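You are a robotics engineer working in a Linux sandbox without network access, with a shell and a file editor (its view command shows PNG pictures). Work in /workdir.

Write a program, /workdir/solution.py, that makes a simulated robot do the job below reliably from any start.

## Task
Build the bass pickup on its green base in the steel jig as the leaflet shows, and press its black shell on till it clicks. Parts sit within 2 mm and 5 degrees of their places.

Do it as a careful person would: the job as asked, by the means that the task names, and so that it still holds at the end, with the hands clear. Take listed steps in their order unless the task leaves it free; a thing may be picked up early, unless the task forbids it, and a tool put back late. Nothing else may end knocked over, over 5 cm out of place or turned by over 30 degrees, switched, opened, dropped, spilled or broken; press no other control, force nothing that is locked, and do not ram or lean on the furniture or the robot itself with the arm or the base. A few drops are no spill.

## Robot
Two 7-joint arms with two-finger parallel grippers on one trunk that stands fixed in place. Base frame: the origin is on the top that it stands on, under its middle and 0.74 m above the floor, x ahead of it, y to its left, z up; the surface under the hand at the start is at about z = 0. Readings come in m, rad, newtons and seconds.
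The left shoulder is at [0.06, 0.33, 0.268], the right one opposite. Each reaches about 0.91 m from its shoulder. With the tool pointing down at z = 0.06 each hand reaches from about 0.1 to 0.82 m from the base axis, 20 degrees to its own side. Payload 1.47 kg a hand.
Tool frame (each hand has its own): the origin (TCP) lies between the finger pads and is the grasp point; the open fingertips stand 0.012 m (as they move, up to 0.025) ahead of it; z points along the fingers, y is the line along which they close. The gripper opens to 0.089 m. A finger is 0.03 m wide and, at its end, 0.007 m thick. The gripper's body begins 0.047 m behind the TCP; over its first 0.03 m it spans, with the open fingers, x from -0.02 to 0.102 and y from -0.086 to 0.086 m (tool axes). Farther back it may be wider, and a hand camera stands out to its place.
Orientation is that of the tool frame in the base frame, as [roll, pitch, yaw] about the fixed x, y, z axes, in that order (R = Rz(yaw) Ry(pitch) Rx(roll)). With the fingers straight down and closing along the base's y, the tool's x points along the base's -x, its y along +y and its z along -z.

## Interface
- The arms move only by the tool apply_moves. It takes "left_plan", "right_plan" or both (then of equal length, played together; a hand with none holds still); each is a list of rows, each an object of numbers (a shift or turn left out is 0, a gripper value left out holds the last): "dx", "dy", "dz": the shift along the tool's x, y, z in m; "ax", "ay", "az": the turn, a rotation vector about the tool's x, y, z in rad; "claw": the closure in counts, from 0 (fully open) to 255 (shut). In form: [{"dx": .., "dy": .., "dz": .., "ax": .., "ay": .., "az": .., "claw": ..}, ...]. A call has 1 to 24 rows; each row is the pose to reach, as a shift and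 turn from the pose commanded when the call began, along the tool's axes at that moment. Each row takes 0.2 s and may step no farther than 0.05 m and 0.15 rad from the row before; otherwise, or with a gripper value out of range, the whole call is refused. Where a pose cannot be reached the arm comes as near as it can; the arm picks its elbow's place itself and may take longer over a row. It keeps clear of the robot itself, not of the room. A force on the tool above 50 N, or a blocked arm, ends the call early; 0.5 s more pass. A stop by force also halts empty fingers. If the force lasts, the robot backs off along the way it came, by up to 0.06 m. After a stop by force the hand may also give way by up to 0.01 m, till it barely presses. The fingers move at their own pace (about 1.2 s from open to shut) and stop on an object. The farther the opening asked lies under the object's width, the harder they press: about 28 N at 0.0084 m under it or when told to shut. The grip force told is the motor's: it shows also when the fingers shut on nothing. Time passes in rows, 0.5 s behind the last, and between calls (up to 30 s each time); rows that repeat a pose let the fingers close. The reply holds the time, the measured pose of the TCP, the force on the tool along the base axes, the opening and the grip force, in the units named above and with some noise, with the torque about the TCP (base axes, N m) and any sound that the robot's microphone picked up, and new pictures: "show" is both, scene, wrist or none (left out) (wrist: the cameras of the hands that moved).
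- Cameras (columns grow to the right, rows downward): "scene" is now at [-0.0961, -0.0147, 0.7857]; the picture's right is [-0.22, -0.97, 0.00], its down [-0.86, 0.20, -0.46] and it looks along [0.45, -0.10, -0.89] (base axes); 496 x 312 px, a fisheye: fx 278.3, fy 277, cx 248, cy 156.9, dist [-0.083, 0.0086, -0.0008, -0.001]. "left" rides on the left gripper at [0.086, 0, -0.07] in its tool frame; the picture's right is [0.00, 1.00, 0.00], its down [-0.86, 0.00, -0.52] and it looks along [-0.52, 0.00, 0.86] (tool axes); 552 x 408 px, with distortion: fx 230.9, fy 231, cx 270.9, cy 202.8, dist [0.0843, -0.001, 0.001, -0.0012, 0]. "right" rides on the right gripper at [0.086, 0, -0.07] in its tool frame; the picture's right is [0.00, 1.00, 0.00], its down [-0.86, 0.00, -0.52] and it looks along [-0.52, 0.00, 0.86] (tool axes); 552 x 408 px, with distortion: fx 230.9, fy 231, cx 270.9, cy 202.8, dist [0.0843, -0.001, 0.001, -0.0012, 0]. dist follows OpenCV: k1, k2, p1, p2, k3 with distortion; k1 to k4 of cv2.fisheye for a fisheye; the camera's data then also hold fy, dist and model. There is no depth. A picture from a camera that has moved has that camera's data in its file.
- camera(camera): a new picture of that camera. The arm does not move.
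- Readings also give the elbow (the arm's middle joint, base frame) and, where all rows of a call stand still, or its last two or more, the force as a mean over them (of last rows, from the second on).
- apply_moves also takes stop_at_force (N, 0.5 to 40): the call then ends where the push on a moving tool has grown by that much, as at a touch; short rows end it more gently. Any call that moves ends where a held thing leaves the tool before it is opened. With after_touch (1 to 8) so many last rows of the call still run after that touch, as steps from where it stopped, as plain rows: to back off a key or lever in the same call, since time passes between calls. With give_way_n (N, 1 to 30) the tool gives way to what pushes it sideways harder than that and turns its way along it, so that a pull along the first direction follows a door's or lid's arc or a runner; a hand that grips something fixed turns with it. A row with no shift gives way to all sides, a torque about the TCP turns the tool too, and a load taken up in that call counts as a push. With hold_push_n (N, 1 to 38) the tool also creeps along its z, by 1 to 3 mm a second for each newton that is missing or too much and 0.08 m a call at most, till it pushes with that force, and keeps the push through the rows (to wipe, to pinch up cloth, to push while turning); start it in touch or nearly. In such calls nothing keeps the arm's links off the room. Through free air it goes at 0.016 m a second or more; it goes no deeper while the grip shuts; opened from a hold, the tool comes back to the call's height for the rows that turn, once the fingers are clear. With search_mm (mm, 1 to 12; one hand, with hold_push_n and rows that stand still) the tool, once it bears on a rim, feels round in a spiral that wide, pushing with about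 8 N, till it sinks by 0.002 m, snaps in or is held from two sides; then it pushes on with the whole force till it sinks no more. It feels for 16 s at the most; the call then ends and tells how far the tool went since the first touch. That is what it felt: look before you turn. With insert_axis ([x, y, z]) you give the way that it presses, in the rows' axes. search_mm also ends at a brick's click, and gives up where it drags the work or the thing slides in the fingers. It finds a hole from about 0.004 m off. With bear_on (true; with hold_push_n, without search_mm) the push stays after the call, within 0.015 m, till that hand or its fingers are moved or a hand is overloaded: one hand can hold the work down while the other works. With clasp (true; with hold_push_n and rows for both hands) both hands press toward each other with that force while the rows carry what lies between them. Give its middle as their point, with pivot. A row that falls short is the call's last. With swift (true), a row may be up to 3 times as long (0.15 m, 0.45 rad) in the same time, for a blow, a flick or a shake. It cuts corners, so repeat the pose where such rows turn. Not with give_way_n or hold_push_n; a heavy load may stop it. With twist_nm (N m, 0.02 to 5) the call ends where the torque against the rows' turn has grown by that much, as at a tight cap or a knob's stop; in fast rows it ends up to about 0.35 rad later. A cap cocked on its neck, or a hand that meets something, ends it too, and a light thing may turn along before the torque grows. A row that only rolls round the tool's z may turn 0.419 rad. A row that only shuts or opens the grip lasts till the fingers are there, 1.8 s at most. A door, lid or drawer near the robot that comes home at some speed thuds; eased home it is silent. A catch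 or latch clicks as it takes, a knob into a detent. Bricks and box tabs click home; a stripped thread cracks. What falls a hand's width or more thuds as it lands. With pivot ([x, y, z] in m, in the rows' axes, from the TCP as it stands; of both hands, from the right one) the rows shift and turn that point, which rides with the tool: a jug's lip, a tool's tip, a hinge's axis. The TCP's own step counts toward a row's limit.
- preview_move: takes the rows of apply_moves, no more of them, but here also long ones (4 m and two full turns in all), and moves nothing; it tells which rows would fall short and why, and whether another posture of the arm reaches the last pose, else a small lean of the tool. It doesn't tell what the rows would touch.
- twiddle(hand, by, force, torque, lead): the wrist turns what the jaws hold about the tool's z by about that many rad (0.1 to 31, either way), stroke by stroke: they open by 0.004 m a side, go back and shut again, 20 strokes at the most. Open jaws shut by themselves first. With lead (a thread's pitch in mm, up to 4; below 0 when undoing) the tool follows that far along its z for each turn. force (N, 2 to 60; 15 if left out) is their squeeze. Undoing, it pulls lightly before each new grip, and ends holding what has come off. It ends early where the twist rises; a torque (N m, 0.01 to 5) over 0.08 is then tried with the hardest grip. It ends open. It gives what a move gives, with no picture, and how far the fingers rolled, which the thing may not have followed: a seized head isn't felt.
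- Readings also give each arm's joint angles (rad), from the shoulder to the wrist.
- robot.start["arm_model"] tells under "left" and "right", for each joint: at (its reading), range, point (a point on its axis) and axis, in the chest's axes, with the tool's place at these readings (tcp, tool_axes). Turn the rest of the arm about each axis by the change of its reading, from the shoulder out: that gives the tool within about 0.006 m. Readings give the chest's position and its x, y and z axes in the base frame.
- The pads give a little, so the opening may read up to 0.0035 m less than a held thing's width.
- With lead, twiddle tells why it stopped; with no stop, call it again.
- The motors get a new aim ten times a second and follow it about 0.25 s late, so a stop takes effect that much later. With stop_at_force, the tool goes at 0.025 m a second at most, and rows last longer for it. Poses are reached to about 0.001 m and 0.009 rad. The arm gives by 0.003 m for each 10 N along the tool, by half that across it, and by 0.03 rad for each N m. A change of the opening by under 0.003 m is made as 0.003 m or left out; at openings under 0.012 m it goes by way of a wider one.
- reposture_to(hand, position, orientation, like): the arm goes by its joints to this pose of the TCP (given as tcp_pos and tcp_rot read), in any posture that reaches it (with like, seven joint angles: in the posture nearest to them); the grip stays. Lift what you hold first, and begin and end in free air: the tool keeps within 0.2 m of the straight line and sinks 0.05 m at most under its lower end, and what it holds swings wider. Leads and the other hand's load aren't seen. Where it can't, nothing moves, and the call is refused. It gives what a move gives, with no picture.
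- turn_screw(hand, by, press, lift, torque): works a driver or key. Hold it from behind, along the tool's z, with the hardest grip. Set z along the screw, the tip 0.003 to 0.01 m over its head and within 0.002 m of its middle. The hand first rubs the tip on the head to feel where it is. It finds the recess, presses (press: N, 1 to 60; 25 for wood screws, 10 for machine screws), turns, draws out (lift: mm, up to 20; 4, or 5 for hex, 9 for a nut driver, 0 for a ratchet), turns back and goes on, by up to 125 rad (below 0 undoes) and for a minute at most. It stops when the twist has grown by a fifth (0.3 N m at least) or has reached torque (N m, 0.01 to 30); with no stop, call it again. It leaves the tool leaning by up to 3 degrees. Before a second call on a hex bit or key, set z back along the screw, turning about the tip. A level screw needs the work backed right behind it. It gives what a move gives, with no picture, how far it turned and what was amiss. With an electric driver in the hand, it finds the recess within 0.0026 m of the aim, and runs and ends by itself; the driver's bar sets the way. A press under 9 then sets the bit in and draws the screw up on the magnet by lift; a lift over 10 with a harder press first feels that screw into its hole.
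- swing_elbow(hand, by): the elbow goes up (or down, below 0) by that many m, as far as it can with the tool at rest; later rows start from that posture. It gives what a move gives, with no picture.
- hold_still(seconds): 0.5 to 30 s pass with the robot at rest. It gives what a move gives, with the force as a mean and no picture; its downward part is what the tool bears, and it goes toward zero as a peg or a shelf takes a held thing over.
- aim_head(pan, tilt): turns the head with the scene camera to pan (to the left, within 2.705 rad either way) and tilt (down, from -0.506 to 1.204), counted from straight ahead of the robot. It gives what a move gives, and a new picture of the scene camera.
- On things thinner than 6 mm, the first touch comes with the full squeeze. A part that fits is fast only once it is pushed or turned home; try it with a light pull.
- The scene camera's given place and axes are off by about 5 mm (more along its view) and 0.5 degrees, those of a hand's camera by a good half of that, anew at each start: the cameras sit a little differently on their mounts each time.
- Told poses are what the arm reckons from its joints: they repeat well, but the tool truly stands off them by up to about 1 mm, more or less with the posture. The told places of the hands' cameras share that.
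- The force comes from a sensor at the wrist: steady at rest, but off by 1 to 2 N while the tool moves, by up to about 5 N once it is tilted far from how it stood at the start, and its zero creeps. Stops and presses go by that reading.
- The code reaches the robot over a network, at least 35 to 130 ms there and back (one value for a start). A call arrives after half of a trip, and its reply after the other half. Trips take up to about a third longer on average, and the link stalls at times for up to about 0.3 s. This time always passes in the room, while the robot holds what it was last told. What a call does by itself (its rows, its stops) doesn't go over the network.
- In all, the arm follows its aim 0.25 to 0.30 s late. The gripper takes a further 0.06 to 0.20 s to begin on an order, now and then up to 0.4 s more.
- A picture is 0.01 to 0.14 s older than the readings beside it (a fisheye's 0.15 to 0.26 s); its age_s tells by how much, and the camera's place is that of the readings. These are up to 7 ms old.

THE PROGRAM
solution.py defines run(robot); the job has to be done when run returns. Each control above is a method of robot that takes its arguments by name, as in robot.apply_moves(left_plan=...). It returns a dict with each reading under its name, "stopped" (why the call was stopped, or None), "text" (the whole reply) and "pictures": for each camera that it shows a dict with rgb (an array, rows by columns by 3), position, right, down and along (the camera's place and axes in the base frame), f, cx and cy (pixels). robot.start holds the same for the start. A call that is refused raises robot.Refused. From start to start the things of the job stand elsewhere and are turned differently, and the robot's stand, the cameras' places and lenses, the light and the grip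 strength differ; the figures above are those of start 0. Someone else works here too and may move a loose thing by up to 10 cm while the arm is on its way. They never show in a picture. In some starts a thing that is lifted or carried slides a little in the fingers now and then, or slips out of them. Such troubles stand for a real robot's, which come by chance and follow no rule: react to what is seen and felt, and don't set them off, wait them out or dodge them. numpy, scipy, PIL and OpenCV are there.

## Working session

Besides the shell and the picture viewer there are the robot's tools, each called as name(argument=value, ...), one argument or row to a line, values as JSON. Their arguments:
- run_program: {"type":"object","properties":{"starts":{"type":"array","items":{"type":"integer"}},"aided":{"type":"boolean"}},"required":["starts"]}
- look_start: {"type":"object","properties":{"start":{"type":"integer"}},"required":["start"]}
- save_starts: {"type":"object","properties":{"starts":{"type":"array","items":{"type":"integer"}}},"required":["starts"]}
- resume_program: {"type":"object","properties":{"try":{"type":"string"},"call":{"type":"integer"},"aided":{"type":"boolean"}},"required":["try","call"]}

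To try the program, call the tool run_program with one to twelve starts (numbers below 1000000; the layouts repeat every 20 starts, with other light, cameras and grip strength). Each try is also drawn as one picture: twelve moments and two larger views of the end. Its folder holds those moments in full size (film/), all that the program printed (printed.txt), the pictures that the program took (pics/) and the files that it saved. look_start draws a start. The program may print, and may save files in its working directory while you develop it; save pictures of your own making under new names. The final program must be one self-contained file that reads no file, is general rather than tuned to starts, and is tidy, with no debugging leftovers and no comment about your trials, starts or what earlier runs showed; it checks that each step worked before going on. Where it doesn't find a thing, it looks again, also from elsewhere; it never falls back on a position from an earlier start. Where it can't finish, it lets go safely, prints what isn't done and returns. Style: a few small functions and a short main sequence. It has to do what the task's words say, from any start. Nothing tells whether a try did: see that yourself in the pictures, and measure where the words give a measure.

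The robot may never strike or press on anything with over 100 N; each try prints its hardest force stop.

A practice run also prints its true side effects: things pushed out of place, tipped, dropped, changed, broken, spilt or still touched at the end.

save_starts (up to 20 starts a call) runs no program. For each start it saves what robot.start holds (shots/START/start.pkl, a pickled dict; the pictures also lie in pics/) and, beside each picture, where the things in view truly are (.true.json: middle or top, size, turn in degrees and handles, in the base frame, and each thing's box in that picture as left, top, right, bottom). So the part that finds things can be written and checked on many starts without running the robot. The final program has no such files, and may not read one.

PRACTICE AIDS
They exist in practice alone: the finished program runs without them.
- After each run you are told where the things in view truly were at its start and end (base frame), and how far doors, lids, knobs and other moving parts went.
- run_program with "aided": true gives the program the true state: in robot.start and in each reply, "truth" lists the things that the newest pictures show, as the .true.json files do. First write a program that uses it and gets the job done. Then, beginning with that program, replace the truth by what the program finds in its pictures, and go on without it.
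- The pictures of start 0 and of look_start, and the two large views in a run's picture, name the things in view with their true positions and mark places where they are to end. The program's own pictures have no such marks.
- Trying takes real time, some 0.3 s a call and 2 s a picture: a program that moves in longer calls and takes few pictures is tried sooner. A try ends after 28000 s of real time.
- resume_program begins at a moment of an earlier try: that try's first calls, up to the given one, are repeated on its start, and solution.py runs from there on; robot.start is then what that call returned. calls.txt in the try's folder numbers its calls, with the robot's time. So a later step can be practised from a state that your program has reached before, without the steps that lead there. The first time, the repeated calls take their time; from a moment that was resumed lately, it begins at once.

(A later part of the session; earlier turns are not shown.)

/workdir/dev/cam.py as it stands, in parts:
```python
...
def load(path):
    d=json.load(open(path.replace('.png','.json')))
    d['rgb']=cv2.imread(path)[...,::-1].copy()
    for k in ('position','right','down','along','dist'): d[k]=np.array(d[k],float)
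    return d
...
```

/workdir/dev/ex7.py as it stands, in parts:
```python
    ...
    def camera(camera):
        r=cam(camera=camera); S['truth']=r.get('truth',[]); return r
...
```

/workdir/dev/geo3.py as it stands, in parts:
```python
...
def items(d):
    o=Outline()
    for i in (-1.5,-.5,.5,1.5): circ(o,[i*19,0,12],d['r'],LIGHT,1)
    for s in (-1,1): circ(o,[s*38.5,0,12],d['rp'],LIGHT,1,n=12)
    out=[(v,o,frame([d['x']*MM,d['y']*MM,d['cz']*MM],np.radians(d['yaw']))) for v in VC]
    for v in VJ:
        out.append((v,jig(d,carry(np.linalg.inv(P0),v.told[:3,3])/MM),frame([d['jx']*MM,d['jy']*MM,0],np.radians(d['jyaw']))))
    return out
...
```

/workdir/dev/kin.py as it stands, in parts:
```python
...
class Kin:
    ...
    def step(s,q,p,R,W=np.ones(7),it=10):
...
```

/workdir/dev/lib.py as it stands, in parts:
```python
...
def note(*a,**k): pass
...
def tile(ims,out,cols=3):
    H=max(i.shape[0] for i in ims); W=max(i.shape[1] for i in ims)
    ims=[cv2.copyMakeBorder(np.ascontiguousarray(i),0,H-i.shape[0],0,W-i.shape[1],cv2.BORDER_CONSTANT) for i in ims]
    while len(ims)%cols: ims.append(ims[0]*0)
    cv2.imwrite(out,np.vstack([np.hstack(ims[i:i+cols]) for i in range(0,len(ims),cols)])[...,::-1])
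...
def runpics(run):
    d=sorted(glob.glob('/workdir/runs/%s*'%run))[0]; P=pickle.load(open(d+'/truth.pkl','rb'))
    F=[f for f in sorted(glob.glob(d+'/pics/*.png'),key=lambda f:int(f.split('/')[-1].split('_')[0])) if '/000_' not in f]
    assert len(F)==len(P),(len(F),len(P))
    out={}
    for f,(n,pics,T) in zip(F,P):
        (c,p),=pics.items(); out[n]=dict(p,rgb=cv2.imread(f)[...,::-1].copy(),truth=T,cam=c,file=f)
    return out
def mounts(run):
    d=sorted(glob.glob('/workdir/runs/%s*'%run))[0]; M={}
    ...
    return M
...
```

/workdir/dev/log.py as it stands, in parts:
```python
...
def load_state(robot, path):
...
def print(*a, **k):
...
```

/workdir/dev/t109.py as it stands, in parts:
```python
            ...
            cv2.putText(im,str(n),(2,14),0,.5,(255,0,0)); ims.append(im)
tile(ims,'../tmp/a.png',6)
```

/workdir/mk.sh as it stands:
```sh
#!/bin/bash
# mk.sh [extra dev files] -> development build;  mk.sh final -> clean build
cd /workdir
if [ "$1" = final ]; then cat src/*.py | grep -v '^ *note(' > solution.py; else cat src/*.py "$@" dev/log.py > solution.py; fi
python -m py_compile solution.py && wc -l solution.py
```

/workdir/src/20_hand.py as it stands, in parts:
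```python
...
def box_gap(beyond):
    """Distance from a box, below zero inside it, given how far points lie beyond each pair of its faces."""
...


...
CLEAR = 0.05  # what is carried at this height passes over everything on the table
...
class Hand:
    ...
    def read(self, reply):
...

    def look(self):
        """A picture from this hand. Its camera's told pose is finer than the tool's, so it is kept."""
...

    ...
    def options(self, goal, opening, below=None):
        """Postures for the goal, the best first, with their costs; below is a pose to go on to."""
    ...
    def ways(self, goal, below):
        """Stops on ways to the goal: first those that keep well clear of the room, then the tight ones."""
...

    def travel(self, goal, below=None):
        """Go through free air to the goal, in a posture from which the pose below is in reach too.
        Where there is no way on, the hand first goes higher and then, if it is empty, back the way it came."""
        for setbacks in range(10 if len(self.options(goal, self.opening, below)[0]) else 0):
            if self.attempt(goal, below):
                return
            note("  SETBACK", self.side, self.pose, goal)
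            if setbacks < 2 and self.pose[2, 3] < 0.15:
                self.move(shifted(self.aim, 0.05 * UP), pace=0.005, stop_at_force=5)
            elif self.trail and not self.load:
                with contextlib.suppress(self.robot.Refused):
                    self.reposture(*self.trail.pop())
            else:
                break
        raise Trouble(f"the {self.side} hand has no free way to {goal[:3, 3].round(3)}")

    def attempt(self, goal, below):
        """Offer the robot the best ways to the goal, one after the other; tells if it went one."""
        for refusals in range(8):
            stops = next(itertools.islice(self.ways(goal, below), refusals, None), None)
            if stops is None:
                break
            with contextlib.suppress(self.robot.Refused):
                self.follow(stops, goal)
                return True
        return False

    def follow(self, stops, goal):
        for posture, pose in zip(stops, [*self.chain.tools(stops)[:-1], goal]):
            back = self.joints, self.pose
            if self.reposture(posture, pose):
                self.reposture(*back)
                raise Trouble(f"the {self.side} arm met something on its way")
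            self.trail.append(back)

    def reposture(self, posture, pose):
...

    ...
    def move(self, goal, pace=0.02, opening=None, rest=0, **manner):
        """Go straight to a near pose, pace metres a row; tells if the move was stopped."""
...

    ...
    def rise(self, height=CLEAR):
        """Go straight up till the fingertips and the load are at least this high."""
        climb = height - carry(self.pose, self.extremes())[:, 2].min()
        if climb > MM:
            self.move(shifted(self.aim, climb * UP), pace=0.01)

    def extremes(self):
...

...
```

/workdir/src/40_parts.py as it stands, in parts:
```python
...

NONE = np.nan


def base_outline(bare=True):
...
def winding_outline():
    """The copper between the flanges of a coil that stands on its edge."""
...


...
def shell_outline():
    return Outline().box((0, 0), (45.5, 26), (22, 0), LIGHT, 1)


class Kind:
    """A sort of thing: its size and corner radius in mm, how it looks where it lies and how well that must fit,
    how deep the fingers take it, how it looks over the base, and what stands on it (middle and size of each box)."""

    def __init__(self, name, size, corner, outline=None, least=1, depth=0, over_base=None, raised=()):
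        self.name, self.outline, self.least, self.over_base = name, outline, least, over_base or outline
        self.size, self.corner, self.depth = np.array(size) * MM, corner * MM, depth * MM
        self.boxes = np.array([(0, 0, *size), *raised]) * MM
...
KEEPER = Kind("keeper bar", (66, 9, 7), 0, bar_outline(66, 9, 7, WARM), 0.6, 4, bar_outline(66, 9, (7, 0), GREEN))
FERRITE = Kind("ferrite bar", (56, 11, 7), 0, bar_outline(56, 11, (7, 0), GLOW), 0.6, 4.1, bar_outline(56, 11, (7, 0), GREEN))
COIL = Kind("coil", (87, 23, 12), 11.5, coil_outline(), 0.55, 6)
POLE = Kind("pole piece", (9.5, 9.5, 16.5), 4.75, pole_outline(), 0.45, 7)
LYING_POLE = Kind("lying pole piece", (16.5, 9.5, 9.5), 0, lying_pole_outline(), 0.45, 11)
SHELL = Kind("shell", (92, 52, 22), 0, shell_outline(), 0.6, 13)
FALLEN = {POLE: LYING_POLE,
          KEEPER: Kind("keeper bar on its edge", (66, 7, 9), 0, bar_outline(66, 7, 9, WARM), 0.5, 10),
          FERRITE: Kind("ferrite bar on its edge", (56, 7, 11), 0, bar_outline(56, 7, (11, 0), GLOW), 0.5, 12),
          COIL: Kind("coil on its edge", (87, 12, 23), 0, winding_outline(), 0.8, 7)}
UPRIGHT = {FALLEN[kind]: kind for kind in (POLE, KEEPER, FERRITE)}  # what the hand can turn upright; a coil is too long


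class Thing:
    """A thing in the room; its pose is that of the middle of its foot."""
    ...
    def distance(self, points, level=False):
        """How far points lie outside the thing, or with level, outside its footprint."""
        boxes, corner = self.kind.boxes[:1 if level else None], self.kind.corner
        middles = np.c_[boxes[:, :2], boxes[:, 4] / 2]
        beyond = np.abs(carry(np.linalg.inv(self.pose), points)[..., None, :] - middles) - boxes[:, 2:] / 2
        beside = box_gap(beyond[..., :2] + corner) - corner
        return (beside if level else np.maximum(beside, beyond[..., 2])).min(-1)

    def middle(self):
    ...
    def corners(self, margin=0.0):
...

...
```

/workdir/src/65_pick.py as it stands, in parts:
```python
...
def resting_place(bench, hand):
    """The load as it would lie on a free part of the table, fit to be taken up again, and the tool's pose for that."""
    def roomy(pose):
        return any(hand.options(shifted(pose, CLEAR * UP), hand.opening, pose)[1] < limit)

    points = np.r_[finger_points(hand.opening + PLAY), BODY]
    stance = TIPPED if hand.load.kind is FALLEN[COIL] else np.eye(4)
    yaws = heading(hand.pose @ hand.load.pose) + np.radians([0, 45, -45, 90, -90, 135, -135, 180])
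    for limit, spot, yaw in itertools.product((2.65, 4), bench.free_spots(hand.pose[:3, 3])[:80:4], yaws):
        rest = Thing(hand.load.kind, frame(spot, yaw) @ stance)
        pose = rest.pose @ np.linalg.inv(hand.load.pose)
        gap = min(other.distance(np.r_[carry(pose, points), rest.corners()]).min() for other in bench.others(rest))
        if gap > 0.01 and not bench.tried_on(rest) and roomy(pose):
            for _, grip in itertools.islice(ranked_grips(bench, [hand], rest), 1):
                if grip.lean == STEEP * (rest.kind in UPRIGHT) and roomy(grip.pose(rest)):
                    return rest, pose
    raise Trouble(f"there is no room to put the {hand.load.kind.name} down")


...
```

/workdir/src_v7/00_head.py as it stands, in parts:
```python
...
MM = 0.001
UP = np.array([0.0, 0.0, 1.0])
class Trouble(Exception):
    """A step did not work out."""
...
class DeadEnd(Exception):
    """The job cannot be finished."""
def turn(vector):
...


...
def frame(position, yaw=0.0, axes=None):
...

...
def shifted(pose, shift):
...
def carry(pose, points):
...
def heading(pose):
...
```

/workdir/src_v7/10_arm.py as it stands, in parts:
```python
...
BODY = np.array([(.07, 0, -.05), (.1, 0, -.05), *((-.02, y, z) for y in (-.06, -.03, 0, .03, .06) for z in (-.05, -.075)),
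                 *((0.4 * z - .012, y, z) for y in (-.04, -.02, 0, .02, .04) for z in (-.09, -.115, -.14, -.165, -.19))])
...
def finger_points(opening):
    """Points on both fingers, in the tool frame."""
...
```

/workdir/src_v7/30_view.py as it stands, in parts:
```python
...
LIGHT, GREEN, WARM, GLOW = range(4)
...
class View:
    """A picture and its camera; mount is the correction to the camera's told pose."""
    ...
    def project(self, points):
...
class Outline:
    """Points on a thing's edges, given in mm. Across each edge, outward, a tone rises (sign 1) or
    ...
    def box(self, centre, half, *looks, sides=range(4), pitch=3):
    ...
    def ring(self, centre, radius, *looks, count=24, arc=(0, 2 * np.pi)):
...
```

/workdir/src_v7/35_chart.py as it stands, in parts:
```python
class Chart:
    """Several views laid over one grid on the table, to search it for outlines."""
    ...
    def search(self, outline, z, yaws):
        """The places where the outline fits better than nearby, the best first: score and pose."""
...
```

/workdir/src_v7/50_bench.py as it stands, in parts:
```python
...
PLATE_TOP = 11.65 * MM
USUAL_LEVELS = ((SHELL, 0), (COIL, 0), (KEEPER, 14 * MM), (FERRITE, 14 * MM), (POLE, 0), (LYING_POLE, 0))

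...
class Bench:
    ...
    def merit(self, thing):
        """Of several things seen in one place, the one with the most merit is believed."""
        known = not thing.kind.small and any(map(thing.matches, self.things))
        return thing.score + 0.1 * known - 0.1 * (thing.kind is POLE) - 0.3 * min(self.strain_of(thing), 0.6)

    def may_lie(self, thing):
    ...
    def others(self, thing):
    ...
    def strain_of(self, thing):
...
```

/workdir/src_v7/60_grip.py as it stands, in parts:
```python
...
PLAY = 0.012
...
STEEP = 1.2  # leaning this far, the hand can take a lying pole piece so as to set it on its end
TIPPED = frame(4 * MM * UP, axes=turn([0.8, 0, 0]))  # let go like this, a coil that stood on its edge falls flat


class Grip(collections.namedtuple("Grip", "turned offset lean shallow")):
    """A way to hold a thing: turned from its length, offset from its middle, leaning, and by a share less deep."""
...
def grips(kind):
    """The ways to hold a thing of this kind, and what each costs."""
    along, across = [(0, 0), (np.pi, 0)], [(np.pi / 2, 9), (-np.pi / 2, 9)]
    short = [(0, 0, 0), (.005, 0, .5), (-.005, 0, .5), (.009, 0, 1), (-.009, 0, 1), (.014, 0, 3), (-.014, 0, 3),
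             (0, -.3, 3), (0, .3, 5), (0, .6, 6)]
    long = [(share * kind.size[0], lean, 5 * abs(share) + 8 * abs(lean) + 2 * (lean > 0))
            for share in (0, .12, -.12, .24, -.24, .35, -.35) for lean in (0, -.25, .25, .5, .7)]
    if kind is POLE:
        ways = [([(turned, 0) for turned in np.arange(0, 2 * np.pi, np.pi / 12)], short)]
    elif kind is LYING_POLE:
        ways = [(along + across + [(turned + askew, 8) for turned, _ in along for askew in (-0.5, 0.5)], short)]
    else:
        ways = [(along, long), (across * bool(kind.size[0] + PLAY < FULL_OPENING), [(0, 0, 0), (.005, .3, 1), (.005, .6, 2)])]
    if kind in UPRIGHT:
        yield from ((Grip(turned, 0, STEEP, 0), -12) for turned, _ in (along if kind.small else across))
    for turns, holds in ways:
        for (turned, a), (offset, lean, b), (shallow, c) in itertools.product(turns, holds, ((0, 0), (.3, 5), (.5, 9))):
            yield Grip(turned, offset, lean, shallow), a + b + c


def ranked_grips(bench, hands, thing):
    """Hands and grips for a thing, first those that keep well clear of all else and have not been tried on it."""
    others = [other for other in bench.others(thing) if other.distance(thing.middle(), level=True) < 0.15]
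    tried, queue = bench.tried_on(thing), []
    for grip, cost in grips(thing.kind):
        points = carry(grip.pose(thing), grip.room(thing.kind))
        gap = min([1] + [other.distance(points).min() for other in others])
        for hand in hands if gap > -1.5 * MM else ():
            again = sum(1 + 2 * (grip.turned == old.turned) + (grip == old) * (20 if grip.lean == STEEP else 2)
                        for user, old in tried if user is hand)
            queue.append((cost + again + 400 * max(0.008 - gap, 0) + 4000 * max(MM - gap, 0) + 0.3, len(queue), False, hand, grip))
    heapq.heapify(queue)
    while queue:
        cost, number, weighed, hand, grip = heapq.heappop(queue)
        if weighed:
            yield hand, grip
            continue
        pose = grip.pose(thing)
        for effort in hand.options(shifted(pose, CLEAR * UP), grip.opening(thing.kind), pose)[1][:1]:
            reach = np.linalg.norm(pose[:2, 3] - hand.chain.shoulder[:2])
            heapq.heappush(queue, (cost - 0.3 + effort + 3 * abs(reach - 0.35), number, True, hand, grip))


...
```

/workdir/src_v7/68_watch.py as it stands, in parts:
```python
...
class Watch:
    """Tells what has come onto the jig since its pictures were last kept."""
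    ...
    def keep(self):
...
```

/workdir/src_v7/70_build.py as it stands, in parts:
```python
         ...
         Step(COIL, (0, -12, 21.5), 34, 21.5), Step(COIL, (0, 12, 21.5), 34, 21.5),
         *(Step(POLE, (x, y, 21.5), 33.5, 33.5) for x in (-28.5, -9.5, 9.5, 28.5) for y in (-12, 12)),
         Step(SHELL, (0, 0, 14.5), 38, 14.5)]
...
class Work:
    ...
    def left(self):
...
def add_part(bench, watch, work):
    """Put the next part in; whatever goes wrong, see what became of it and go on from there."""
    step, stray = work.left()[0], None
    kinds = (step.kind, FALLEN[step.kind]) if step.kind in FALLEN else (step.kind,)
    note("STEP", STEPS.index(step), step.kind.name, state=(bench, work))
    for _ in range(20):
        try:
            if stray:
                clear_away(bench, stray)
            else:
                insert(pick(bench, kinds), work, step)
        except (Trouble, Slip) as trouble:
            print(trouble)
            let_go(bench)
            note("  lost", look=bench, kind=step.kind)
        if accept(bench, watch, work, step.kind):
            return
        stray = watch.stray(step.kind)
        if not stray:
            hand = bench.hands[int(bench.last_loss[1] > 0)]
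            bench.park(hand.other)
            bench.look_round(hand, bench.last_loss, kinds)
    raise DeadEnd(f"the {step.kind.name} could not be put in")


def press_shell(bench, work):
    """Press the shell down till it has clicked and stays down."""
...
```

```bash
cd /workdir; for s in 173 176; do echo "== $s"; grep "REFUSED\|SETBACK\|pick\|STEP" runs/058_start$s/log.txt | awk '/REFUSED/{n++; if(n==1||n==8)l=l" R"$4$5$6; next} {if(n)print "      x"n, l; n=0; l=""; print}' | sed 's/|[^>]*>/>/g' | cut -c1-120 | awk '/STEP/{st=$0; next} /pick/{p=$0; next} {if(st)print st; if(p)print p; st=""; p=""; print}' | head -48; done
```

```text
== 173
126 STEP 2 ferrite bar
97 pick keeper bar right <275.5 207.2 14.3> 0.91 0.00 0 0.00 0
      x7  R[189.3200.879.9]
130 pick ferrite bar right <170.5 235.7 14.3> 0.92 180.00 0 0.00 -0.25
      x8  R[170.2237.195.3] R[170.2237.195.3]
131   SETBACK right <189.7 200.9 79.6> <170.9 237.2 95.3>
      x8  R[170.2237.195.3] R[170.2237.195.3]
132   SETBACK right <190.4 201.3 115.9> <170.9 237.2 95.3>
      x8  R[170.2237.195.3] R[170.2237.195.3]
133   SETBACK right <190.3 201.3 115.7> <170.9 237.2 95.3>
      x8  R[170.2237.195.3] R[170.2237.195.3]
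135   SETBACK right <132.8 156.1 85.3> <170.9 237.2 95.3>
      x8  R[170.2237.195.3] R[170.2237.195.3]
137   SETBACK right <132.8 155.4 84.8> <170.9 237.2 95.3>
      x8  R[170.2237.195.3] R[170.2237.195.3]
139   SETBACK right <132.7 155.6 84.9> <170.9 237.2 95.3>
      x8  R[170.2237.195.3] R[170.2237.195.3]
141   SETBACK right <133.3 155.4 85.2> <170.9 237.2 95.3>
      x8  R[170.2237.195.3] R[170.2237.195.3]
143   SETBACK right <132.7 155.2 85.2> <170.9 237.2 95.3>
      x8  R[170.2237.195.3] R[170.2237.195.3]
145   SETBACK right <133.5 155.5 85.4> <170.9 237.2 95.3>
      x8  R[170.2237.195.3] R[170.2237.195.3]
147   SETBACK right <133.8 155.2 85.5> <170.9 237.2 95.3>
148 pick ferrite bar right <170.5 235.7 14.3> 0.92 180.00 0 6.72 -0.25
      x8  R[168.5230.695.3] R[168.5230.695.3]
148   SETBACK right <224.6 94.6 78.4> <169.2 230.7 95.3>
      x8  R[168.5230.695.3] R[168.5230.695.3]
150   SETBACK right <133.4 151.7 114.3> <169.2 230.7 95.3>
      x8  R[168.5230.695.3] R[168.5230.695.3]
151   SETBACK right <133.3 152.0 164.9> <169.2 230.7 95.3>
      x8  R[168.5230.695.3] R[168.5230.695.3]
153   SETBACK right <134.0 151.7 114.2> <169.2 230.7 95.3>
      x8  R[168.5230.695.3] R[168.5230.695.3]
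155   SETBACK right <134.8 150.9 114.2> <169.2 230.7 95.3>
      x8  R[168.5230.695.3] R[168.5230.695.3]
157   SETBACK right <134.7 152.0 114.0> <169.2 230.7 95.3>
      x8  R[168.5230.695.3] R[168.5230.695.3]
159   SETBACK right <134.6 150.5 113.7> <169.2 230.7 95.3>
      x8  R[168.5230.695.3] R[168.5230.695.3]
161   SETBACK right <134.8 151.1 114.2> <169.2 230.7 95.3>
      x8  R[168.5230.695.3] R[168.5230.695.3]
163   SETBACK right <135.3 151.1 114.3> <169.2 230.7 95.3>
      x8  R[168.5230.695.3] R[168.5230.695.3]
165   SETBACK right <135.3 151.5 115.5> <169.2 230.7 95.3>
266 STEP 5 pole piece
238 pick coil right <109.5 -9.8 0.3> 0.91 180.00 0 30.45 0
      x8  R[261.7-334.779.9] R[261.7-334.779.9]
== 176
247 STEP 5 pole piece
217 pick coil right <274.5 -133.0 0.4> 0.90 0.00 0 0.00 0
      x8  R[250.0-270.080.0] R[250.0-270.080.0]
261   SETBACK right <251.8 -268.5 183.3> <250.0 -270.5 80.0>
      x8  R[250.0-270.080.0] R[250.0-270.080.0]
264   SETBACK right <251.0 -270.4 183.7> <250.0 -270.5 80.0>
      x8  R[250.0-270.080.0] R[250.0-270.080.0]
267   SETBACK right <250.9 -271.4 183.5> <250.0 -270.5 80.0>
      x8  R[250.0-270.080.0] R[250.0-270.080.0]
270   SETBACK right <251.1 -271.1 183.3> <250.0 -270.5 80.0>
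      x8  R[250.0-270.080.0] R[250.0-270.080.0]
273   SETBACK right <251.3 -271.1 183.1> <250.0 -270.5 80.0>
      x8  R[250.0-270.080.0] R[250.0-270.080.0]
276   SETBACK right <251.3 -272.1 183.5> <250.0 -270.5 80.0>
      x8  R[250.0-270.080.0] R[250.0-270.080.0]
279   SETBACK right <251.4 -271.7 183.6> <250.0 -270.5 80.0>
      x8  R[250.0-270.080.0] R[250.0-270.080.0]
282   SETBACK right <250.8 -271.8 183.6> <250.0 -270.5 80.0>
      x8  R[250.0-270.080.0] R[250.0-270.080.0]
285   SETBACK right <251.8 -272.1 183.4> <250.0 -270.5 80.0>
      x8  R[250.0-270.080.0] R[250.0-270.080.0]
288   SETBACK right <251.4 -271.0 183.6> <250.0 -270.5 80.0>
      x8  R[244.5-249.580.0] R[244.5-249.580.0]
304   SETBACK right <404.5 -250.5 119.1> <244.5 -250.0 80.0>
      x8  R[244.5-249.580.0] R[244.5-249.580.0]
311   SETBACK right <404.0 -251.0 126.0> <244.5 -250.0 80.0>
      x8  R[244.5-249.580.0] R[244.5-249.580.0]
318   SETBACK right <404.4 -250.3 119.6> <244.5 -250.0 80.0>
      x8  R[244.5-249.580.0] R[244.5-249.580.0]
353   SETBACK right <404.9 -250.7 119.7> <244.5 -250.0 80.0>
      x8  R[244.5-249.580.0] R[244.5-249.580.0]
382   SETBACK right <251.1 -250.4 134.4> <244.5 -250.0 80.0>
      x8  R[244.5-249.580.0] R[244.5-249.580.0]
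396   SETBACK right <404.1 -250.9 120.0> <244.5 -250.0 80.0>
      x8  R[244.5-249.580.0] R[244.5-249.580.0]
417   SETBACK right <258.9 -251.2 82.5> <244.5 -250.0 80.0>
      x8  R[244.5-249.580.0] R[244.5-249.580.0]
447   SETBACK right <405.0 -250.3 120.0> <244.5 -250.0 80.0>
      x8  R[244.5-249.580.0] R[244.5-249.580.0]
476   SETBACK right <251.2 -250.5 134.4> <244.5 -250.0 80.0>
      x8  R[244.5-249.580.0] R[244.5-249.580.0]
490   SETBACK right <404.2 -251.2 120.5> <244.5 -250.0 80.0>
```

```bash
cd /workdir; python - <<'E'
p='src/20_hand.py'; s=open(p).read()
a=s.index('    def travel(self'); b=s.index('    def follow(self')
s=s[:a]+'''    def travel(self, goal, below=None):
        """Go through free air to the goal, in a posture from which the pose below is in reach too; if need be, from higher up."""
        if len(self.options(goal, self.opening, below)[0]):
            if self.attempt(goal, below):
                return
            note("  SETBACK", self.side, self.pose, goal)
            if self.rise(2 * CLEAR) and self.attempt(goal, below):
                return
        raise Trouble(f"the {self.side} hand has no free way to {goal[:3, 3].round(3)}")

    def attempt(self, goal, below):
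        """Offer the robot the best ways to the goal; tells if it went one. Where there is none, an empty hand backs out."""
        refusals = 0
        while refusals < 8:
            stops = next(itertools.islice(self.ways(goal, below), refusals, None), None)
            try:
                if stops is not None:
                    self.follow(stops, goal)
                    return True
                if self.load or refusals or not self.trail:
                    break
                note("  RETRACE", self.side, self.pose, goal)
                self.reposture(*self.trail.pop())
            except self.robot.Refused:
                refusals += 1
        return False

'''+s[b:]
s=s.replace('''        """Go straight up till the fingertips and the load are at least this high."""
        climb = height - carry(self.pose, self.extremes())[:, 2].min()
        if climb > MM:
            self.move(shifted(self.aim, climb * UP), pace=0.01)
''','''        """Go straight up till the fingertips and the load are at least this high; tells if they were lower."""
        climb = height - carry(self.pose, self.extremes())[:, 2].min()
        if climb > MM:
            self.move(shifted(self.aim, climb * UP), pace=0.01)
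        return climb > MM
''')
open(p,'w').write(s)
E
grep -n "return hand.rise\|return self.rise" src/*; cat dev/ex17.py; cd dev; cat > t110.py <<'E'
from lib import *
P=runpics('055_start110'); ims=[]
for n in (657,662,688,693,726,731):
    p=P[n]; t=[t for t in p['truth'] if 'shell' in t['name']][0]; v=View(p); x,y=v.project(np.array(t['centre'])).round().astype(int)
    im=np.pad(p['rgb'],((150,150),(150,150),(0,0)))[y+150-110:y+150+110,x+150-110:x+150+110]
    im=cv2.resize((255*(im/255.)**.6).astype(np.uint8),None,fx=2,fy=2,interpolation=cv2.INTER_CUBIC); cv2.putText(im,'%d tilt %d'%(n,t['tilt']),(2,14),0,.5,(255,0,0)); ims.append(im)
tile(ims,'../tmp/a.png',3)
E
python t110.py
```

```text
src/70_build.py:175:            return hand.rise()


def run(robot):
    import glob
    bench, work = load_state(robot, sorted(glob.glob("/workdir/runs/055_start106/state_*.pkl"), key=lambda f: int(f.split("_")[-1][:-4]))[-1])
    right, left = bench.hands
    for h in bench.hands: note(h.side, h.pose, h.joints * 100, h.opening * 1000, h.clearance(h.joints[None], h.opening) * 1000, h.chain.slack(h.joints))
    goal = downward([0.2, 0.6, 0.3], -0.5)
    for stops in itertools.islice(left.ways(goal, None), 4):
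        note("way", len(stops), stops[0] * 100, left.chain.tools(stops)[0])
    for shift in ([0, 0, .001], [0, 0, .05], [.03, 0, 0], [0, .04, 0]):
        pose = shifted(left.pose, np.array(shift)); q, ok = left.chain.solve(left.joints[None], pose)
        try:
            left.reposture(q[0], pose); note("ok", shift, left.pose, left.joints * 100)
        except robot.Refused: pass
        try:
            left.follow(next(left.ways(goal, None)), goal); note("parked"); break
        except robot.Refused: pass
```

View /workdir/tmp/a.png

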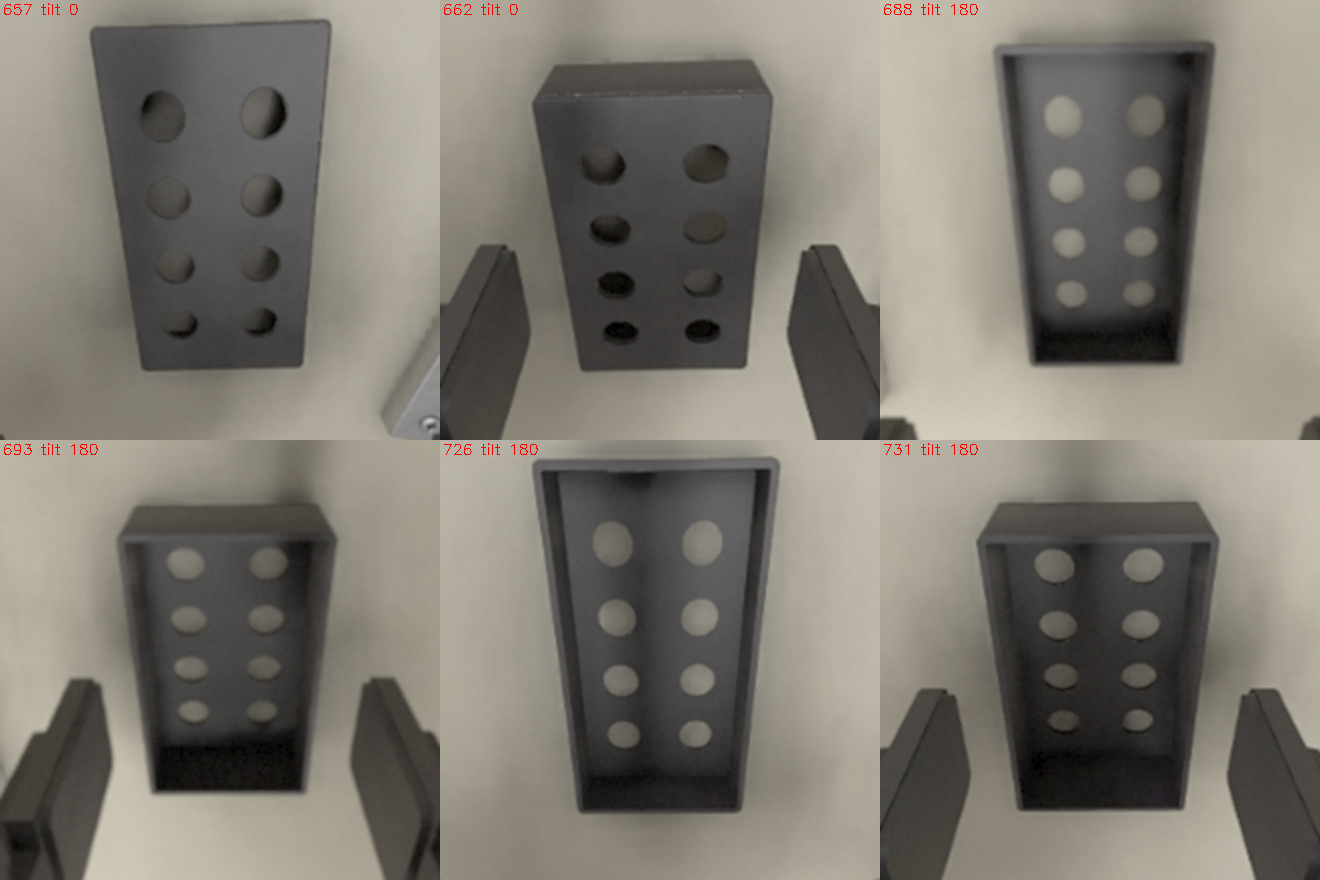

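```bash
cd /workdir/dev; cat > t110b.py <<'E'
from lib import *
def open_outline(z=1,r=5,n=10):
    shell = shell_outline()
    for x, y in itertools.product((-28.5, -9.5, 9.5, 28.5), (-12, 12)):
        shell.ring((x, y), r, z, LIGHT, -1, count=n)
    return shell
O=[open_outline(1,5),open_outline(0,5),open_outline(1,5,16)]
print(len(shell_outline().rows),len(O[0].rows))
for run in ['055_start%d'%i for i in range(100,112)]:
    P=runpics(run); M=mounts(run); R={0:[],180:[]}
    for n,p in P.items():
        if p['cam']=='scene' or n<40: continue
        for t in p['truth']:
            if 'shell' in t['name'] and t['tilt'] in (0,180) and t['centre'][2]<.013 and len(R[t['tilt']])<14:
                v=View(p,M[p['cam']],0.089); c=np.array(t['centre']); uv=v.project(c)
                if 120<uv[0]<430 and 80<uv[1]<330 and np.linalg.norm(v.camera[:3,3]-c)<.27:
                    ch=Chart([v],c[:2]-.065,c[:2]+.065); Y=np.radians(t['yaw']+np.array([-1.5,1.5]))
                    R[t['tilt']].append([([s for s,q in ch.search(o,0,Y)]+[0])[0] for o in [SHELL.outline]+O])
    for k,r in R.items():
        if r: r=np.array(r); print(run,k,len(r),'min',r.min(0).round(2),'max',r.max(0).round(2),'ratio',(r[:,1]/r[:,0]).min().round(2),(r[:,1]/r[:,0]).max().round(2))
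E
python t110b.py
```

```text
98 178
055_start100 0 14 min [0.48 0.31 0.29 0.25] max [0.93 0.55 0.55 0.46] ratio 0.48 0.67
055_start101 0 5 min [0.63 0.32 0.31 0.24] max [0.88 0.49 0.5  0.38] ratio 0.49 0.56
055_start102 0 14 min [0.66 0.36 0.37 0.29] max [0.91 0.53 0.54 0.43] ratio 0.5 0.59
055_start103 0 9 min [0.65 0.42 0.41 0.31] max [0.94 0.55 0.55 0.46] ratio 0.45 0.66
055_start104 0 14 min [0.38 0.21 0.22 0.17] max [0.91 0.57 0.56 0.47] ratio 0.5 0.73
055_start105 0 10 min [0.67 0.39 0.4  0.3 ] max [0.91 0.52 0.51 0.43] ratio 0.46 0.62
055_start106 0 3 min [0.45 0.24 0.23 0.18] max [0.87 0.52 0.52 0.44] ratio 0.52 0.6
055_start107 0 14 min [0.86 0.48 0.49 0.38] max [0.88 0.5  0.5  0.4 ] ratio 0.55 0.56
055_start108 0 7 min [0.45 0.25 0.25 0.2 ] max [0.92 0.57 0.57 0.49] ratio 0.46 0.64
055_start109 0 6 min [0.69 0.42 0.4  0.35] max [0.87 0.55 0.55 0.47] ratio 0.56 0.64
055_start110 0 14 min [0.38 0.22 0.22 0.2 ] max [0.89 0.53 0.55 0.44] ratio 0.56 0.62
055_start110 180 14 min [0.67 0.6  0.58 0.56] max [0.94 0.94 0.92 0.92] ratio 0.77 1.07
055_start111 0 10 min [0.53 0.31 0.31 0.25] max [0.91 0.59 0.59 0.51] ratio 0.45 0.65
```

```bash
cd /workdir; cp -r src src_v8; python - <<'E'
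def sub(p,a,b):
    s=open(p).read(); assert s.count(a)==1,(p,a,s.count(a)); open(p,'w').write(s.replace(a,b))
sub('src/40_parts.py','''    return Outline().box((0, 0), (45.5, 26), (22, 0), LIGHT, 1)
''','''    return Outline().box((0, 0), (45.5, 26), (22, 0), LIGHT, 1)


def open_shell_outline():
    """A shell on its back, with the table showing through its holes."""
    shell = shell_outline()
    for hole in HOLES:
        shell.ring(hole, 5, 1, LIGHT, -1, count=10)
    return shell
''')
sub('src/40_parts.py','''NONE = np.nan
''','''NONE = np.nan
HOLES = list(itertools.product((-28.5, -9.5, 9.5, 28.5), (-12, 12)))
''')
sub('src/40_parts.py','''winding_outline(), 0.8, 7)}
UPRIGHT = {FALLEN[kind]: kind for kind in (POLE, KEEPER, FERRITE)}  # what the hand can turn upright; a coil is too long
''','''winding_outline(), 0.8, 7),
          SHELL: Kind("shell on its back", (92, 52, 22), 0, open_shell_outline(), 0.65, 13)}
SHELL_ON_END = Kind("shell on its end", (22, 52, 92), 0)
# What the hand can turn upright, and into what; a coil is too long.
UPRIGHT = {FALLEN[POLE]: POLE, FALLEN[KEEPER]: KEEPER, FALLEN[FERRITE]: FERRITE, FALLEN[SHELL]: SHELL_ON_END}
# What falls flat when it is let go aslant: what it is then, and its slanting pose from where it comes to lie.
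TIPPED = {FALLEN[COIL]: (COIL, frame([0, .015, .004], axes=turn([0.8, 0, 0]))),
          SHELL_ON_END: (SHELL, frame([-.055, 0, .005], axes=turn([0, 0.5, 0])))}
''')
sub('src/50_bench.py','USUAL_LEVELS = ((SHELL, 0), (COIL, 0),','USUAL_LEVELS = ((SHELL, 0), (FALLEN[SHELL], 0), (COIL, 0),')
sub('src/50_bench.py','''        return thing.score + 0.1 * known - 0.1 * (thing.kind is POLE) - 0.3 * min(self.strain_of(thing), 0.6)
''','''        favour = {POLE: -0.1, FALLEN[SHELL]: 0.2}.get(thing.kind, 0)
        return thing.score + favour + 0.1 * known - 0.3 * min(self.strain_of(thing), 0.6)
''')
sub('src/60_grip.py','''TIPPED = frame(4 * MM * UP, axes=turn([0.8, 0, 0]))  # let go like this, a coil that stood on its edge falls flat
''','')
sub('src/60_grip.py','''        yield from ((Grip(turned, 0, STEEP, 0), -12) for turned, _ in (along if kind.small else across))
''','''        offset, turns = {LYING_POLE: (0, along), FALLEN[SHELL]: (-0.02, along)}.get(kind, (0, across))
        yield from ((Grip(turned, offset, STEEP, 0), -12) for turned, _ in turns)
''')
sub('src/65_pick.py','''    stance = TIPPED if hand.load.kind is FALLEN[COIL] else np.eye(4)
    yaws = heading(hand.pose @ hand.load.pose) + np.radians([0, 45, -45, 90, -90, 135, -135, 180])
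''','''    kind, stance = TIPPED.get(hand.load.kind, (hand.load.kind, np.eye(4)))
    yaws = heading(hand.pose @ hand.load.pose) + np.radians([0, 45, -45, 90, -90, 135, -135, 180])
''')
sub('src/65_pick.py','''        rest = Thing(hand.load.kind, frame(spot, yaw) @ stance)
        pose = rest.pose @ np.linalg.inv(hand.load.pose)
        gap = min(other.distance(np.r_[carry(pose, points), rest.corners()]).min() for other in bench.others(rest))
''','''        rest = Thing(kind, frame(spot, yaw))
        pose = rest.pose @ stance @ np.linalg.inv(hand.load.pose)
        gap = min(other.distance(np.r_[carry(pose, points), rest.corners()]).min() for other in bench.others(rest))
''')
sub('src/65_pick.py','''    points = np.r_[finger_points(hand.opening + PLAY), BODY]
''','''    points = np.r_[finger_points(hand.opening + PLAY), BODY, hand.load.corners()]
''')
sub('src/70_build.py','''33.5, 33.5) for x in (-28.5, -9.5, 9.5, 28.5) for y in (-12, 12)),''','''33.5, 33.5) for x, y in HOLES),''')
sub('src/70_build.py','''    kinds = (step.kind, FALLEN[step.kind]) if step.kind in FALLEN else (step.kind,)
''','''    kinds = step.kind, FALLEN[step.kind]
''')
sub('src/70_build.py','''            return hand.rise()
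    raise DeadEnd("the shell did not click")''','''            hand.rise()
            return
    raise DeadEnd("the shell did not click")''')
E
cat > dev/ex18.py <<'E'


def run(robot):
    bench, work = load_state(robot, "/workdir/runs/055_start110/state_654.pkl")
    watch = Watch(bench)
    for h in bench.hands: h.rise()
    watch.look(); watch.keep()
    try:
        while work.left():
            add_part(bench, watch, work)
        press_shell(bench, work)
    except (DeadEnd, Trouble, Slip) as t: print("END", t)
E
./mk.sh dev/ex18.py; sed -n 668,676p runs/055_start110/calls.txt
```

```text
1663 solution.py
668 1189.7 s reposture_to
669 1191.0 s apply_moves
670 1192.3 s apply_moves
671 1192.4 s camera
672 1192.6 s camera
673 1192.8 s camera
674 1193.8 s reposture_to
675 1195.1 s apply_moves
676 1195.2 s camera
```

resume_program(
  try="055_start110",
  call=673,
  aided=true,
)

```text
start 110: the program ran to its end; ended at 1493 s after 178 calls; force stops 0; side effects: none; picture: runs/059_start110/film.png
truly, at the start (base frame, m): ferrite bar middle [0.294, 0.215, 0.018], turned -73.0 degrees; keeper bar middle [0.346, 0.231, 0.018], turned -73.0 degrees; keeper bar middle [0.399, 0.247, 0.018], turned -73.0 degrees; pickup coil middle [0.409, 0.021, 0.006], turned 157.0 degrees; pickup coil middle [0.163, -0.08, 0.006], turned -91.0 degrees; pole piece middle [0.508, -0.222, 0.008], turned -161.0 degrees; pole piece middle [0.304, -0.07, 0.008], turned -103.0 degrees; pole piece middle [0.205, 0.151, 0.008], turned 88.0 degrees; pole piece middle [0.212, -0.101, 0.008], turned -138.0 degrees; pole piece middle [0.478, -0.211, 0.008], turned -74.0 degrees; pole piece middle [0.373, -0.043, 0.008], turned -18.0 degrees; pole piece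 middle [0.514, -0.177, 0.008], turned 29.0 degrees; pickup shell middle [0.163, 0.03, 0.011], turned 106.0 degrees; leaflet middle [0.601, 0.082, 0.133], turned -99.0 degrees; ribbed board middle [0.346, 0.231, 0.007], turned -73.0 degrees; pickup base middle [0.291, 0.04, 0.023], turned -90.0 degrees
truly, at the end (base frame, m): pickup coil middle [0.303, 0.04, 0.028], turned -90.0 degrees; pickup coil middle [0.279, 0.041, 0.028], turned 90.0 degrees; pole piece middle [0.279, 0.05, 0.03], turned -22.0 degrees; pole piece middle [0.279, 0.031, 0.03], turned -17.0 degrees; pole piece middle [0.279, 0.012, 0.03], turned -57.0 degrees; pole piece middle [0.303, 0.069, 0.03], turned -14.0 degrees; pole piece middle [0.304, 0.031, 0.03], turned -165.0 degrees; pole piece middle [0.303, 0.05, 0.03], turned -141.0 degrees; pole piece middle [0.279, 0.069, 0.03], turned 56.0 degrees; pole piece middle [0.303, 0.012, 0.03], turned -123.0 degrees; pickup shell middle [0.291, 0.04, 0.026], turned 89.0 degrees; pickup base middle [0.291, 0.04, 0.023], turned -90.0 degrees; ribbed board middle [0.346, 0.231, 0.007], turned -73.0 degrees; pole stand middle [0.416, -0.16, 0.006], turned -90.0 degrees; dome knob middle [0.366, 0.608, 0.053], turned -90.0 degrees; leaflet middle [0.601, 0.082, 0.133], turned -99.0 degrees
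the shell is no longer at [0.163 0.031 0.   ]
the fingers met something beside the shell on its back
the fingers met something beside the shell on its back
calls 178 pics 46 cpu 44
```

```bash
cd /workdir; cut -c1-200 runs/059_start110/log.txt | grep -v REFUSED; grep -c REFUSED runs/059_start110/log.txt
```

```text
7 STEP 13 shell
11 !! the shell is no longer at [0.163 0.031 0.   ]
15 pick shell on its back right <164.0 35.9 0.7|0.0 0.0 93.0> 0.90 0.00 0 0.00 0
20   fit <163.2 35.9 -0.3|-0.0 -0.0 93.2> 0.83 1 TRUE [-11.4 -116.3 22.3] yaw 70 tilt 0
23   down [-0.2 0.0 -0.4] [0.0 0.2 0.4] False
27   put <160.0 -85.1 0.0|0.0 0.0 48.1> [0.1 -0.0 -0.4] [-0.1 0.2 1.2] 52.00
32 pick shell on its back right <161.0 -84.1 0.7|0.0 0.0 48.0> 0.90 180.00 0 -20.00 1.20
38   fit <161.0 -84.8 -0.2|0.0 0.0 48.0> 0.68 1 TRUE [165.7 -11.0 22.2] yaw -65 tilt 0
41   down [-1.1 0.6 19.6] [-1.4 -0.3 2.0] True
41 !! the fingers met something beside the shell on its back
46   lost [([0.161, -0.085, 0.011], 0.0, 48.0, 180)]
54   shows 13 0.00 TRUE [-125.6 129.5 -15.7] yaw -42 tilt 180
54   stray shell <192.4 28.2 14.7|45.8 -1.4 107.0> 0.62 TRUE [-99.4 35.2 -53.9] yaw -59 tilt 180
54   stray shell <193.9 -12.8 11.7|34.8 3.1 70.6> 0.02 TRUE [-78.3 -3.3 -17.2] yaw -23 tilt 180
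58 pick shell on its back right <160.0 -85.9 0.7|0.0 0.0 48.0> 0.90 0.00 0 11.04 0
63   fit <160.2 -85.3 -0.4|-0.0 -0.0 48.1> 0.91 1
66   down [0.2 0.0 -0.5] [0.1 -0.1 0.3] False
70   put <160.0 -110.1 0.0|0.0 0.0 48.1> [0.4 0.3 -0.1] [-0.1 0.0 1.0] 52.00
75 pick shell on its back right <161.0 -109.1 0.7|0.0 0.0 48.0> 0.91 180.00 0 -20.00 1.20
81   fit <161.3 -109.7 0.1|0.0 -0.0 47.6> 0.67 1
84   down [-0.1 0.1 17.3] [-0.3 0.1 0.3] True
84 !! the fingers met something beside the shell on its back
89   lost [([0.161, -0.109, 0.011], 0.0, 48.0, 180)]
97   shows 13 0.00 TRUE [-149.6 129.4 -15.8] yaw -42 tilt 180
97   stray shell <192.4 27.7 15.2|-45.8 1.8 -73.2> 0.62 TRUE [122.2 -40.3 -57.8] yaw -59 tilt 180
97   stray shell <197.1 1.4 18.4|-41.5 -7.8 -31.5> 0.01 TRUE [24.0 -70.2 -91.2] yaw 79 tilt 180
101 pick shell on its back right <161.5 -109.9 0.7|0.0 0.0 48.0> 0.90 0.00 0 0.00 0
106   fit <160.7 -110.0 -0.6|-0.0 -0.0 47.8> 0.88 1
109   down [-0.3 0.2 -1.0] [0.3 0.0 0.4] False
113   put <260.0 -160.1 0.0|0.0 0.0 47.7> [0.1 0.3 -0.6] [-0.1 -0.1 1.3] 52.00
118 pick shell on its back right <261.0 -159.1 0.7|0.0 0.0 48.0> 0.90 180.00 0 -20.00 1.20
123   fit <260.4 -159.7 0.4|0.0 -0.0 47.3> 0.78 1
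126   down [0.3 0.1 -0.1] [-0.6 -0.4 -0.1] False
133   put <285.0 -135.1 0.0|0.0 0.0 141.3> [-0.4 -0.0 1.1] [-0.5 0.1 0.8] 52.00
138 pick shell right <289.0 -138.6 0.7|0.0 0.0 141.0> 0.90 0.00 0 0.00 0
143   fit <289.1 -139.0 -0.3|-0.0 0.0 141.1> 0.82 1 TRUE [0.8 -0.7 0.3] yaw -0 tilt 0
146   down [-0.5 -0.1 -0.1] [0.1 -0.4 0.4] False
150   load <0.4 -0.1 0.3|-0.0 0.6 -0.0> 0.81 TRUE [0.7 -0.3 0.6] yaw 0 tilt 0
150   base <0.3 0.7 0.0|0.0 -0.0 -0.1> 0.30 TRUE [-1.4 0.7 11.3] yaw 0 tilt 0
152   miss [-0.0 0.1 0.0] TRUE [0.4 -0.6 25.8] yaw -1 tilt 1
153   in 15.64 14.50 [-0.3 -0.1 1.4] True
162   shows 13 0.80 TRUE [0.4 -0.7 0.8] yaw -1 tilt 0
166   base <1.0 0.3 0.0|0.0 -0.0 0.4> 0.07
173   HEARD apply_moves heard: snap
0
```

```bash
cd /workdir; python - <<'E'
def sub(p,a,b):
    s=open(p).read(); assert s.count(a)==1,(p,a,s.count(a)); open(p,'w').write(s.replace(a,b))
sub('src/40_parts.py','''        """How far points lie outside the thing, or with level, outside its footprint."""
        boxes, corner = self.kind.boxes[:1 if level else None], self.kind.corner
        middles = np.c_[boxes[:, :2], boxes[:, 4] / 2]
        beyond = np.abs(carry(np.linalg.inv(self.pose), points)[..., None, :] - middles) - boxes[:, 2:] / 2
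        beside = box_gap(beyond[..., :2] + corner) - corner
        return (beside if level else np.maximum(beside, beyond[..., 2])).min(-1)
''','''        """How far points lie outside the thing and the space under it, or with level, outside its footprint."""
        boxes, corner = self.kind.boxes[:1 if level else None], self.kind.corner
        local = carry(np.linalg.inv(self.pose), points)[..., None, :]
        beside = box_gap(np.abs(local[..., :2] - boxes[:, :2]) - boxes[:, 2:4] / 2 + corner) - corner
        return (beside if level else np.maximum(beside, local[..., 2] - boxes[:, 4])).min(-1)
''')
sub('src/60_grip.py','level=True) < 0.15]','level=True) < 0.2]')
E
./mk.sh dev/ex18.py
```

```text
1662 solution.py
```

resume_program(
  try="055_start110",
  call=673,
  aided=true,
)

```text
start 110: the program ran to its end; ended at 1349 s after 97 calls; force stops 0; side effects: none; picture: runs/060_start110/film.png
truly, at the start (base frame, m): ferrite bar middle [0.294, 0.215, 0.018], turned -73.0 degrees; keeper bar middle [0.346, 0.231, 0.018], turned -73.0 degrees; keeper bar middle [0.399, 0.247, 0.018], turned -73.0 degrees; pickup coil middle [0.409, 0.021, 0.006], turned 157.0 degrees; pickup coil middle [0.163, -0.08, 0.006], turned -91.0 degrees; pole piece middle [0.508, -0.222, 0.008], turned -161.0 degrees; pole piece middle [0.304, -0.07, 0.008], turned -103.0 degrees; pole piece middle [0.205, 0.151, 0.008], turned 88.0 degrees; pole piece middle [0.212, -0.101, 0.008], turned -138.0 degrees; pole piece middle [0.478, -0.211, 0.008], turned -74.0 degrees; pole piece middle [0.373, -0.043, 0.008], turned -18.0 degrees; pole piece middle [0.514, -0.177, 0.008], turned 29.0 degrees; pickup shell middle [0.163, 0.03, 0.011], turned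 106.0 degrees; leaflet middle [0.601, 0.082, 0.133], turned -99.0 degrees; ribbed board middle [0.346, 0.231, 0.007], turned -73.0 degrees; pickup base middle [0.291, 0.04, 0.023], turned -90.0 degrees
truly, at the end (base frame, m): pickup coil middle [0.304, 0.04, 0.028], turned -90.0 degrees; pickup coil middle [0.28, 0.041, 0.028], turned 90.0 degrees; pole piece middle [0.28, 0.05, 0.03], turned -22.0 degrees; pole piece middle [0.28, 0.031, 0.03], turned -17.0 degrees; pole piece middle [0.28, 0.012, 0.03], turned -57.0 degrees; pole piece middle [0.304, 0.069, 0.03], turned -13.0 degrees; pole piece middle [0.304, 0.031, 0.03], turned -165.0 degrees; pole piece middle [0.304, 0.05, 0.03], turned -141.0 degrees; pole piece middle [0.28, 0.069, 0.03], turned 56.0 degrees; pole piece middle [0.304, 0.012, 0.03], turned -123.0 degrees; pickup shell middle [0.291, 0.04, 0.026], turned 90.0 degrees; pickup base middle [0.291, 0.04, 0.023], turned -90.0 degrees; ribbed board middle [0.346, 0.231, 0.007], turned -73.0 degrees; pole stand middle [0.416, -0.16, 0.006], turned -90.0 degrees; dome knob middle [0.366, 0.608, 0.053], turned -90.0 degrees; leaflet middle [0.601, 0.082, 0.133], turned -99.0 degrees
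the shell is no longer at [0.163 0.031 0.   ]
calls 97 pics 21 cpu 17
```

```bash
cd /workdir; cut -c1-150 runs/060_start110/log.txt | grep -v "REFUSED\|fit\|stray"; grep -c REFUSED runs/060_start110/log.txt
```

```text
7 STEP 13 shell
11 !! the shell is no longer at [0.163 0.031 0.   ]
15 pick shell on its back right <164.0 35.9 0.7|0.0 0.0 93.0> 0.90 0.00 0 0.00 0
23   down [-0.0 0.1 -0.5] [0.0 -0.2 0.4] False
27   put <160.0 -85.1 0.0|0.0 0.0 -176.7> [-0.2 -0.0 -0.3] [-0.2 0.0 1.1] 52.00
32 pick shell on its back right <159.5 -85.6 0.7|0.0 0.0 3.0> 0.90 180.00 0 -20.00 1.20
42   down [-0.1 0.0 0.4] [-0.1 0.2 0.4] False
49   put <185.0 -110.1 0.0|0.0 0.0 102.3> [-0.1 0.1 1.8] [-0.4 -0.1 1.0] 52.00
55 pick shell right <186.0 -116.6 0.7|0.0 0.0 102.0> 0.87 180.00 0 0.00 0
63   down [0.3 0.1 0.2] [0.2 0.1 0.5] False
67   load <-0.5 -0.0 -0.2|-0.0 0.3 0.0> 0.80 TRUE [0.1 -1.1 -0.1] yaw 0 tilt 0
67   base <0.3 0.6 0.0|0.0 -0.0 0.0> 0.35 TRUE [-0.4 -0.2 11.3] yaw 0 tilt 0
69   miss [0.1 -0.8 0.0] TRUE [1.4 -0.7 24.8] yaw 0 tilt 1
71   miss [0.2 0.4 0.0] TRUE [0.4 -0.7 24.8] yaw 0 tilt 1
72   in 15.66 14.50 [-0.2 -0.1 1.4] True
81   shows 13 0.81 TRUE [0.5 -0.8 0.8] yaw 0 tilt 0
85   base <0.7 0.2 0.0|0.0 -0.0 0.3> 0.07
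92   HEARD apply_moves heard: snap
0
```

```bash
cd /workdir; ./mk.sh dev/torture.py; cat dev/sum.py
```

```text
1670 solution.py
import sys,glob,re
# compact digest of runs
for d in sorted(glob.glob('/workdir/runs/%s*'%sys.argv[1]),key=lambda d:int(d.split('start')[-1])):
    try: L=open(d+'/log.txt').read().split('\n')
    except OSError: print(d,'no log'); continue
    out=[]; step=None; ev=[]
    for l in L:
        w=l.split()
        if len(w)<2: continue
        k=w[1]
        if k=='STEP': step=w[2]; out.append('\n' if step in('5',) else '|'); out.append(step+':')
        elif k=='touch': out.append('t%.1f%s'%(float(w[2]),'*' if w[-1]=='True' else ''))
        elif k=='shows': out.append('v%.1f'%float(w[3]))
        elif k=='press': out.append('p%.1f%s'%(float(w[2]),'*' if w[3]=='True' else ''))
        elif k=='search': out.append('S%.1f'%float(w[2]))
        elif k=='in' and float(w[2])-float(w[3])>1.5: out.append('in+%.1f'%(float(w[2])-float(w[3])))
        elif k=='placed': out.append('m'+l.split('> ')[1].split()[0][1:])
        elif k=='load' and float(l.split('> ')[1].split()[0])<0.4: out.append('LOAD'+l.split('> ')[1].split()[0])
        elif k=='stray' and float(l.split('> ')[1].split()[0])>0.1 or k in('!!','opening','put','DROP','RETRACE','STOP','REFUSED') and 'on purpose' not in l or k=='HEARD' and 'snap' not in l: ev.append('   [%s] %s'%(step,l[:int(sys.argv[2]) if len(sys.argv)>2 else 200]))
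    print(d.split('/')[-1],' '.join(out).replace(': ',':').replace('\n ','\n   ')); 
    if ev: print('\n'.join(ev[:int(sys.argv[3]) if len(sys.argv)>3 else 14]))
```

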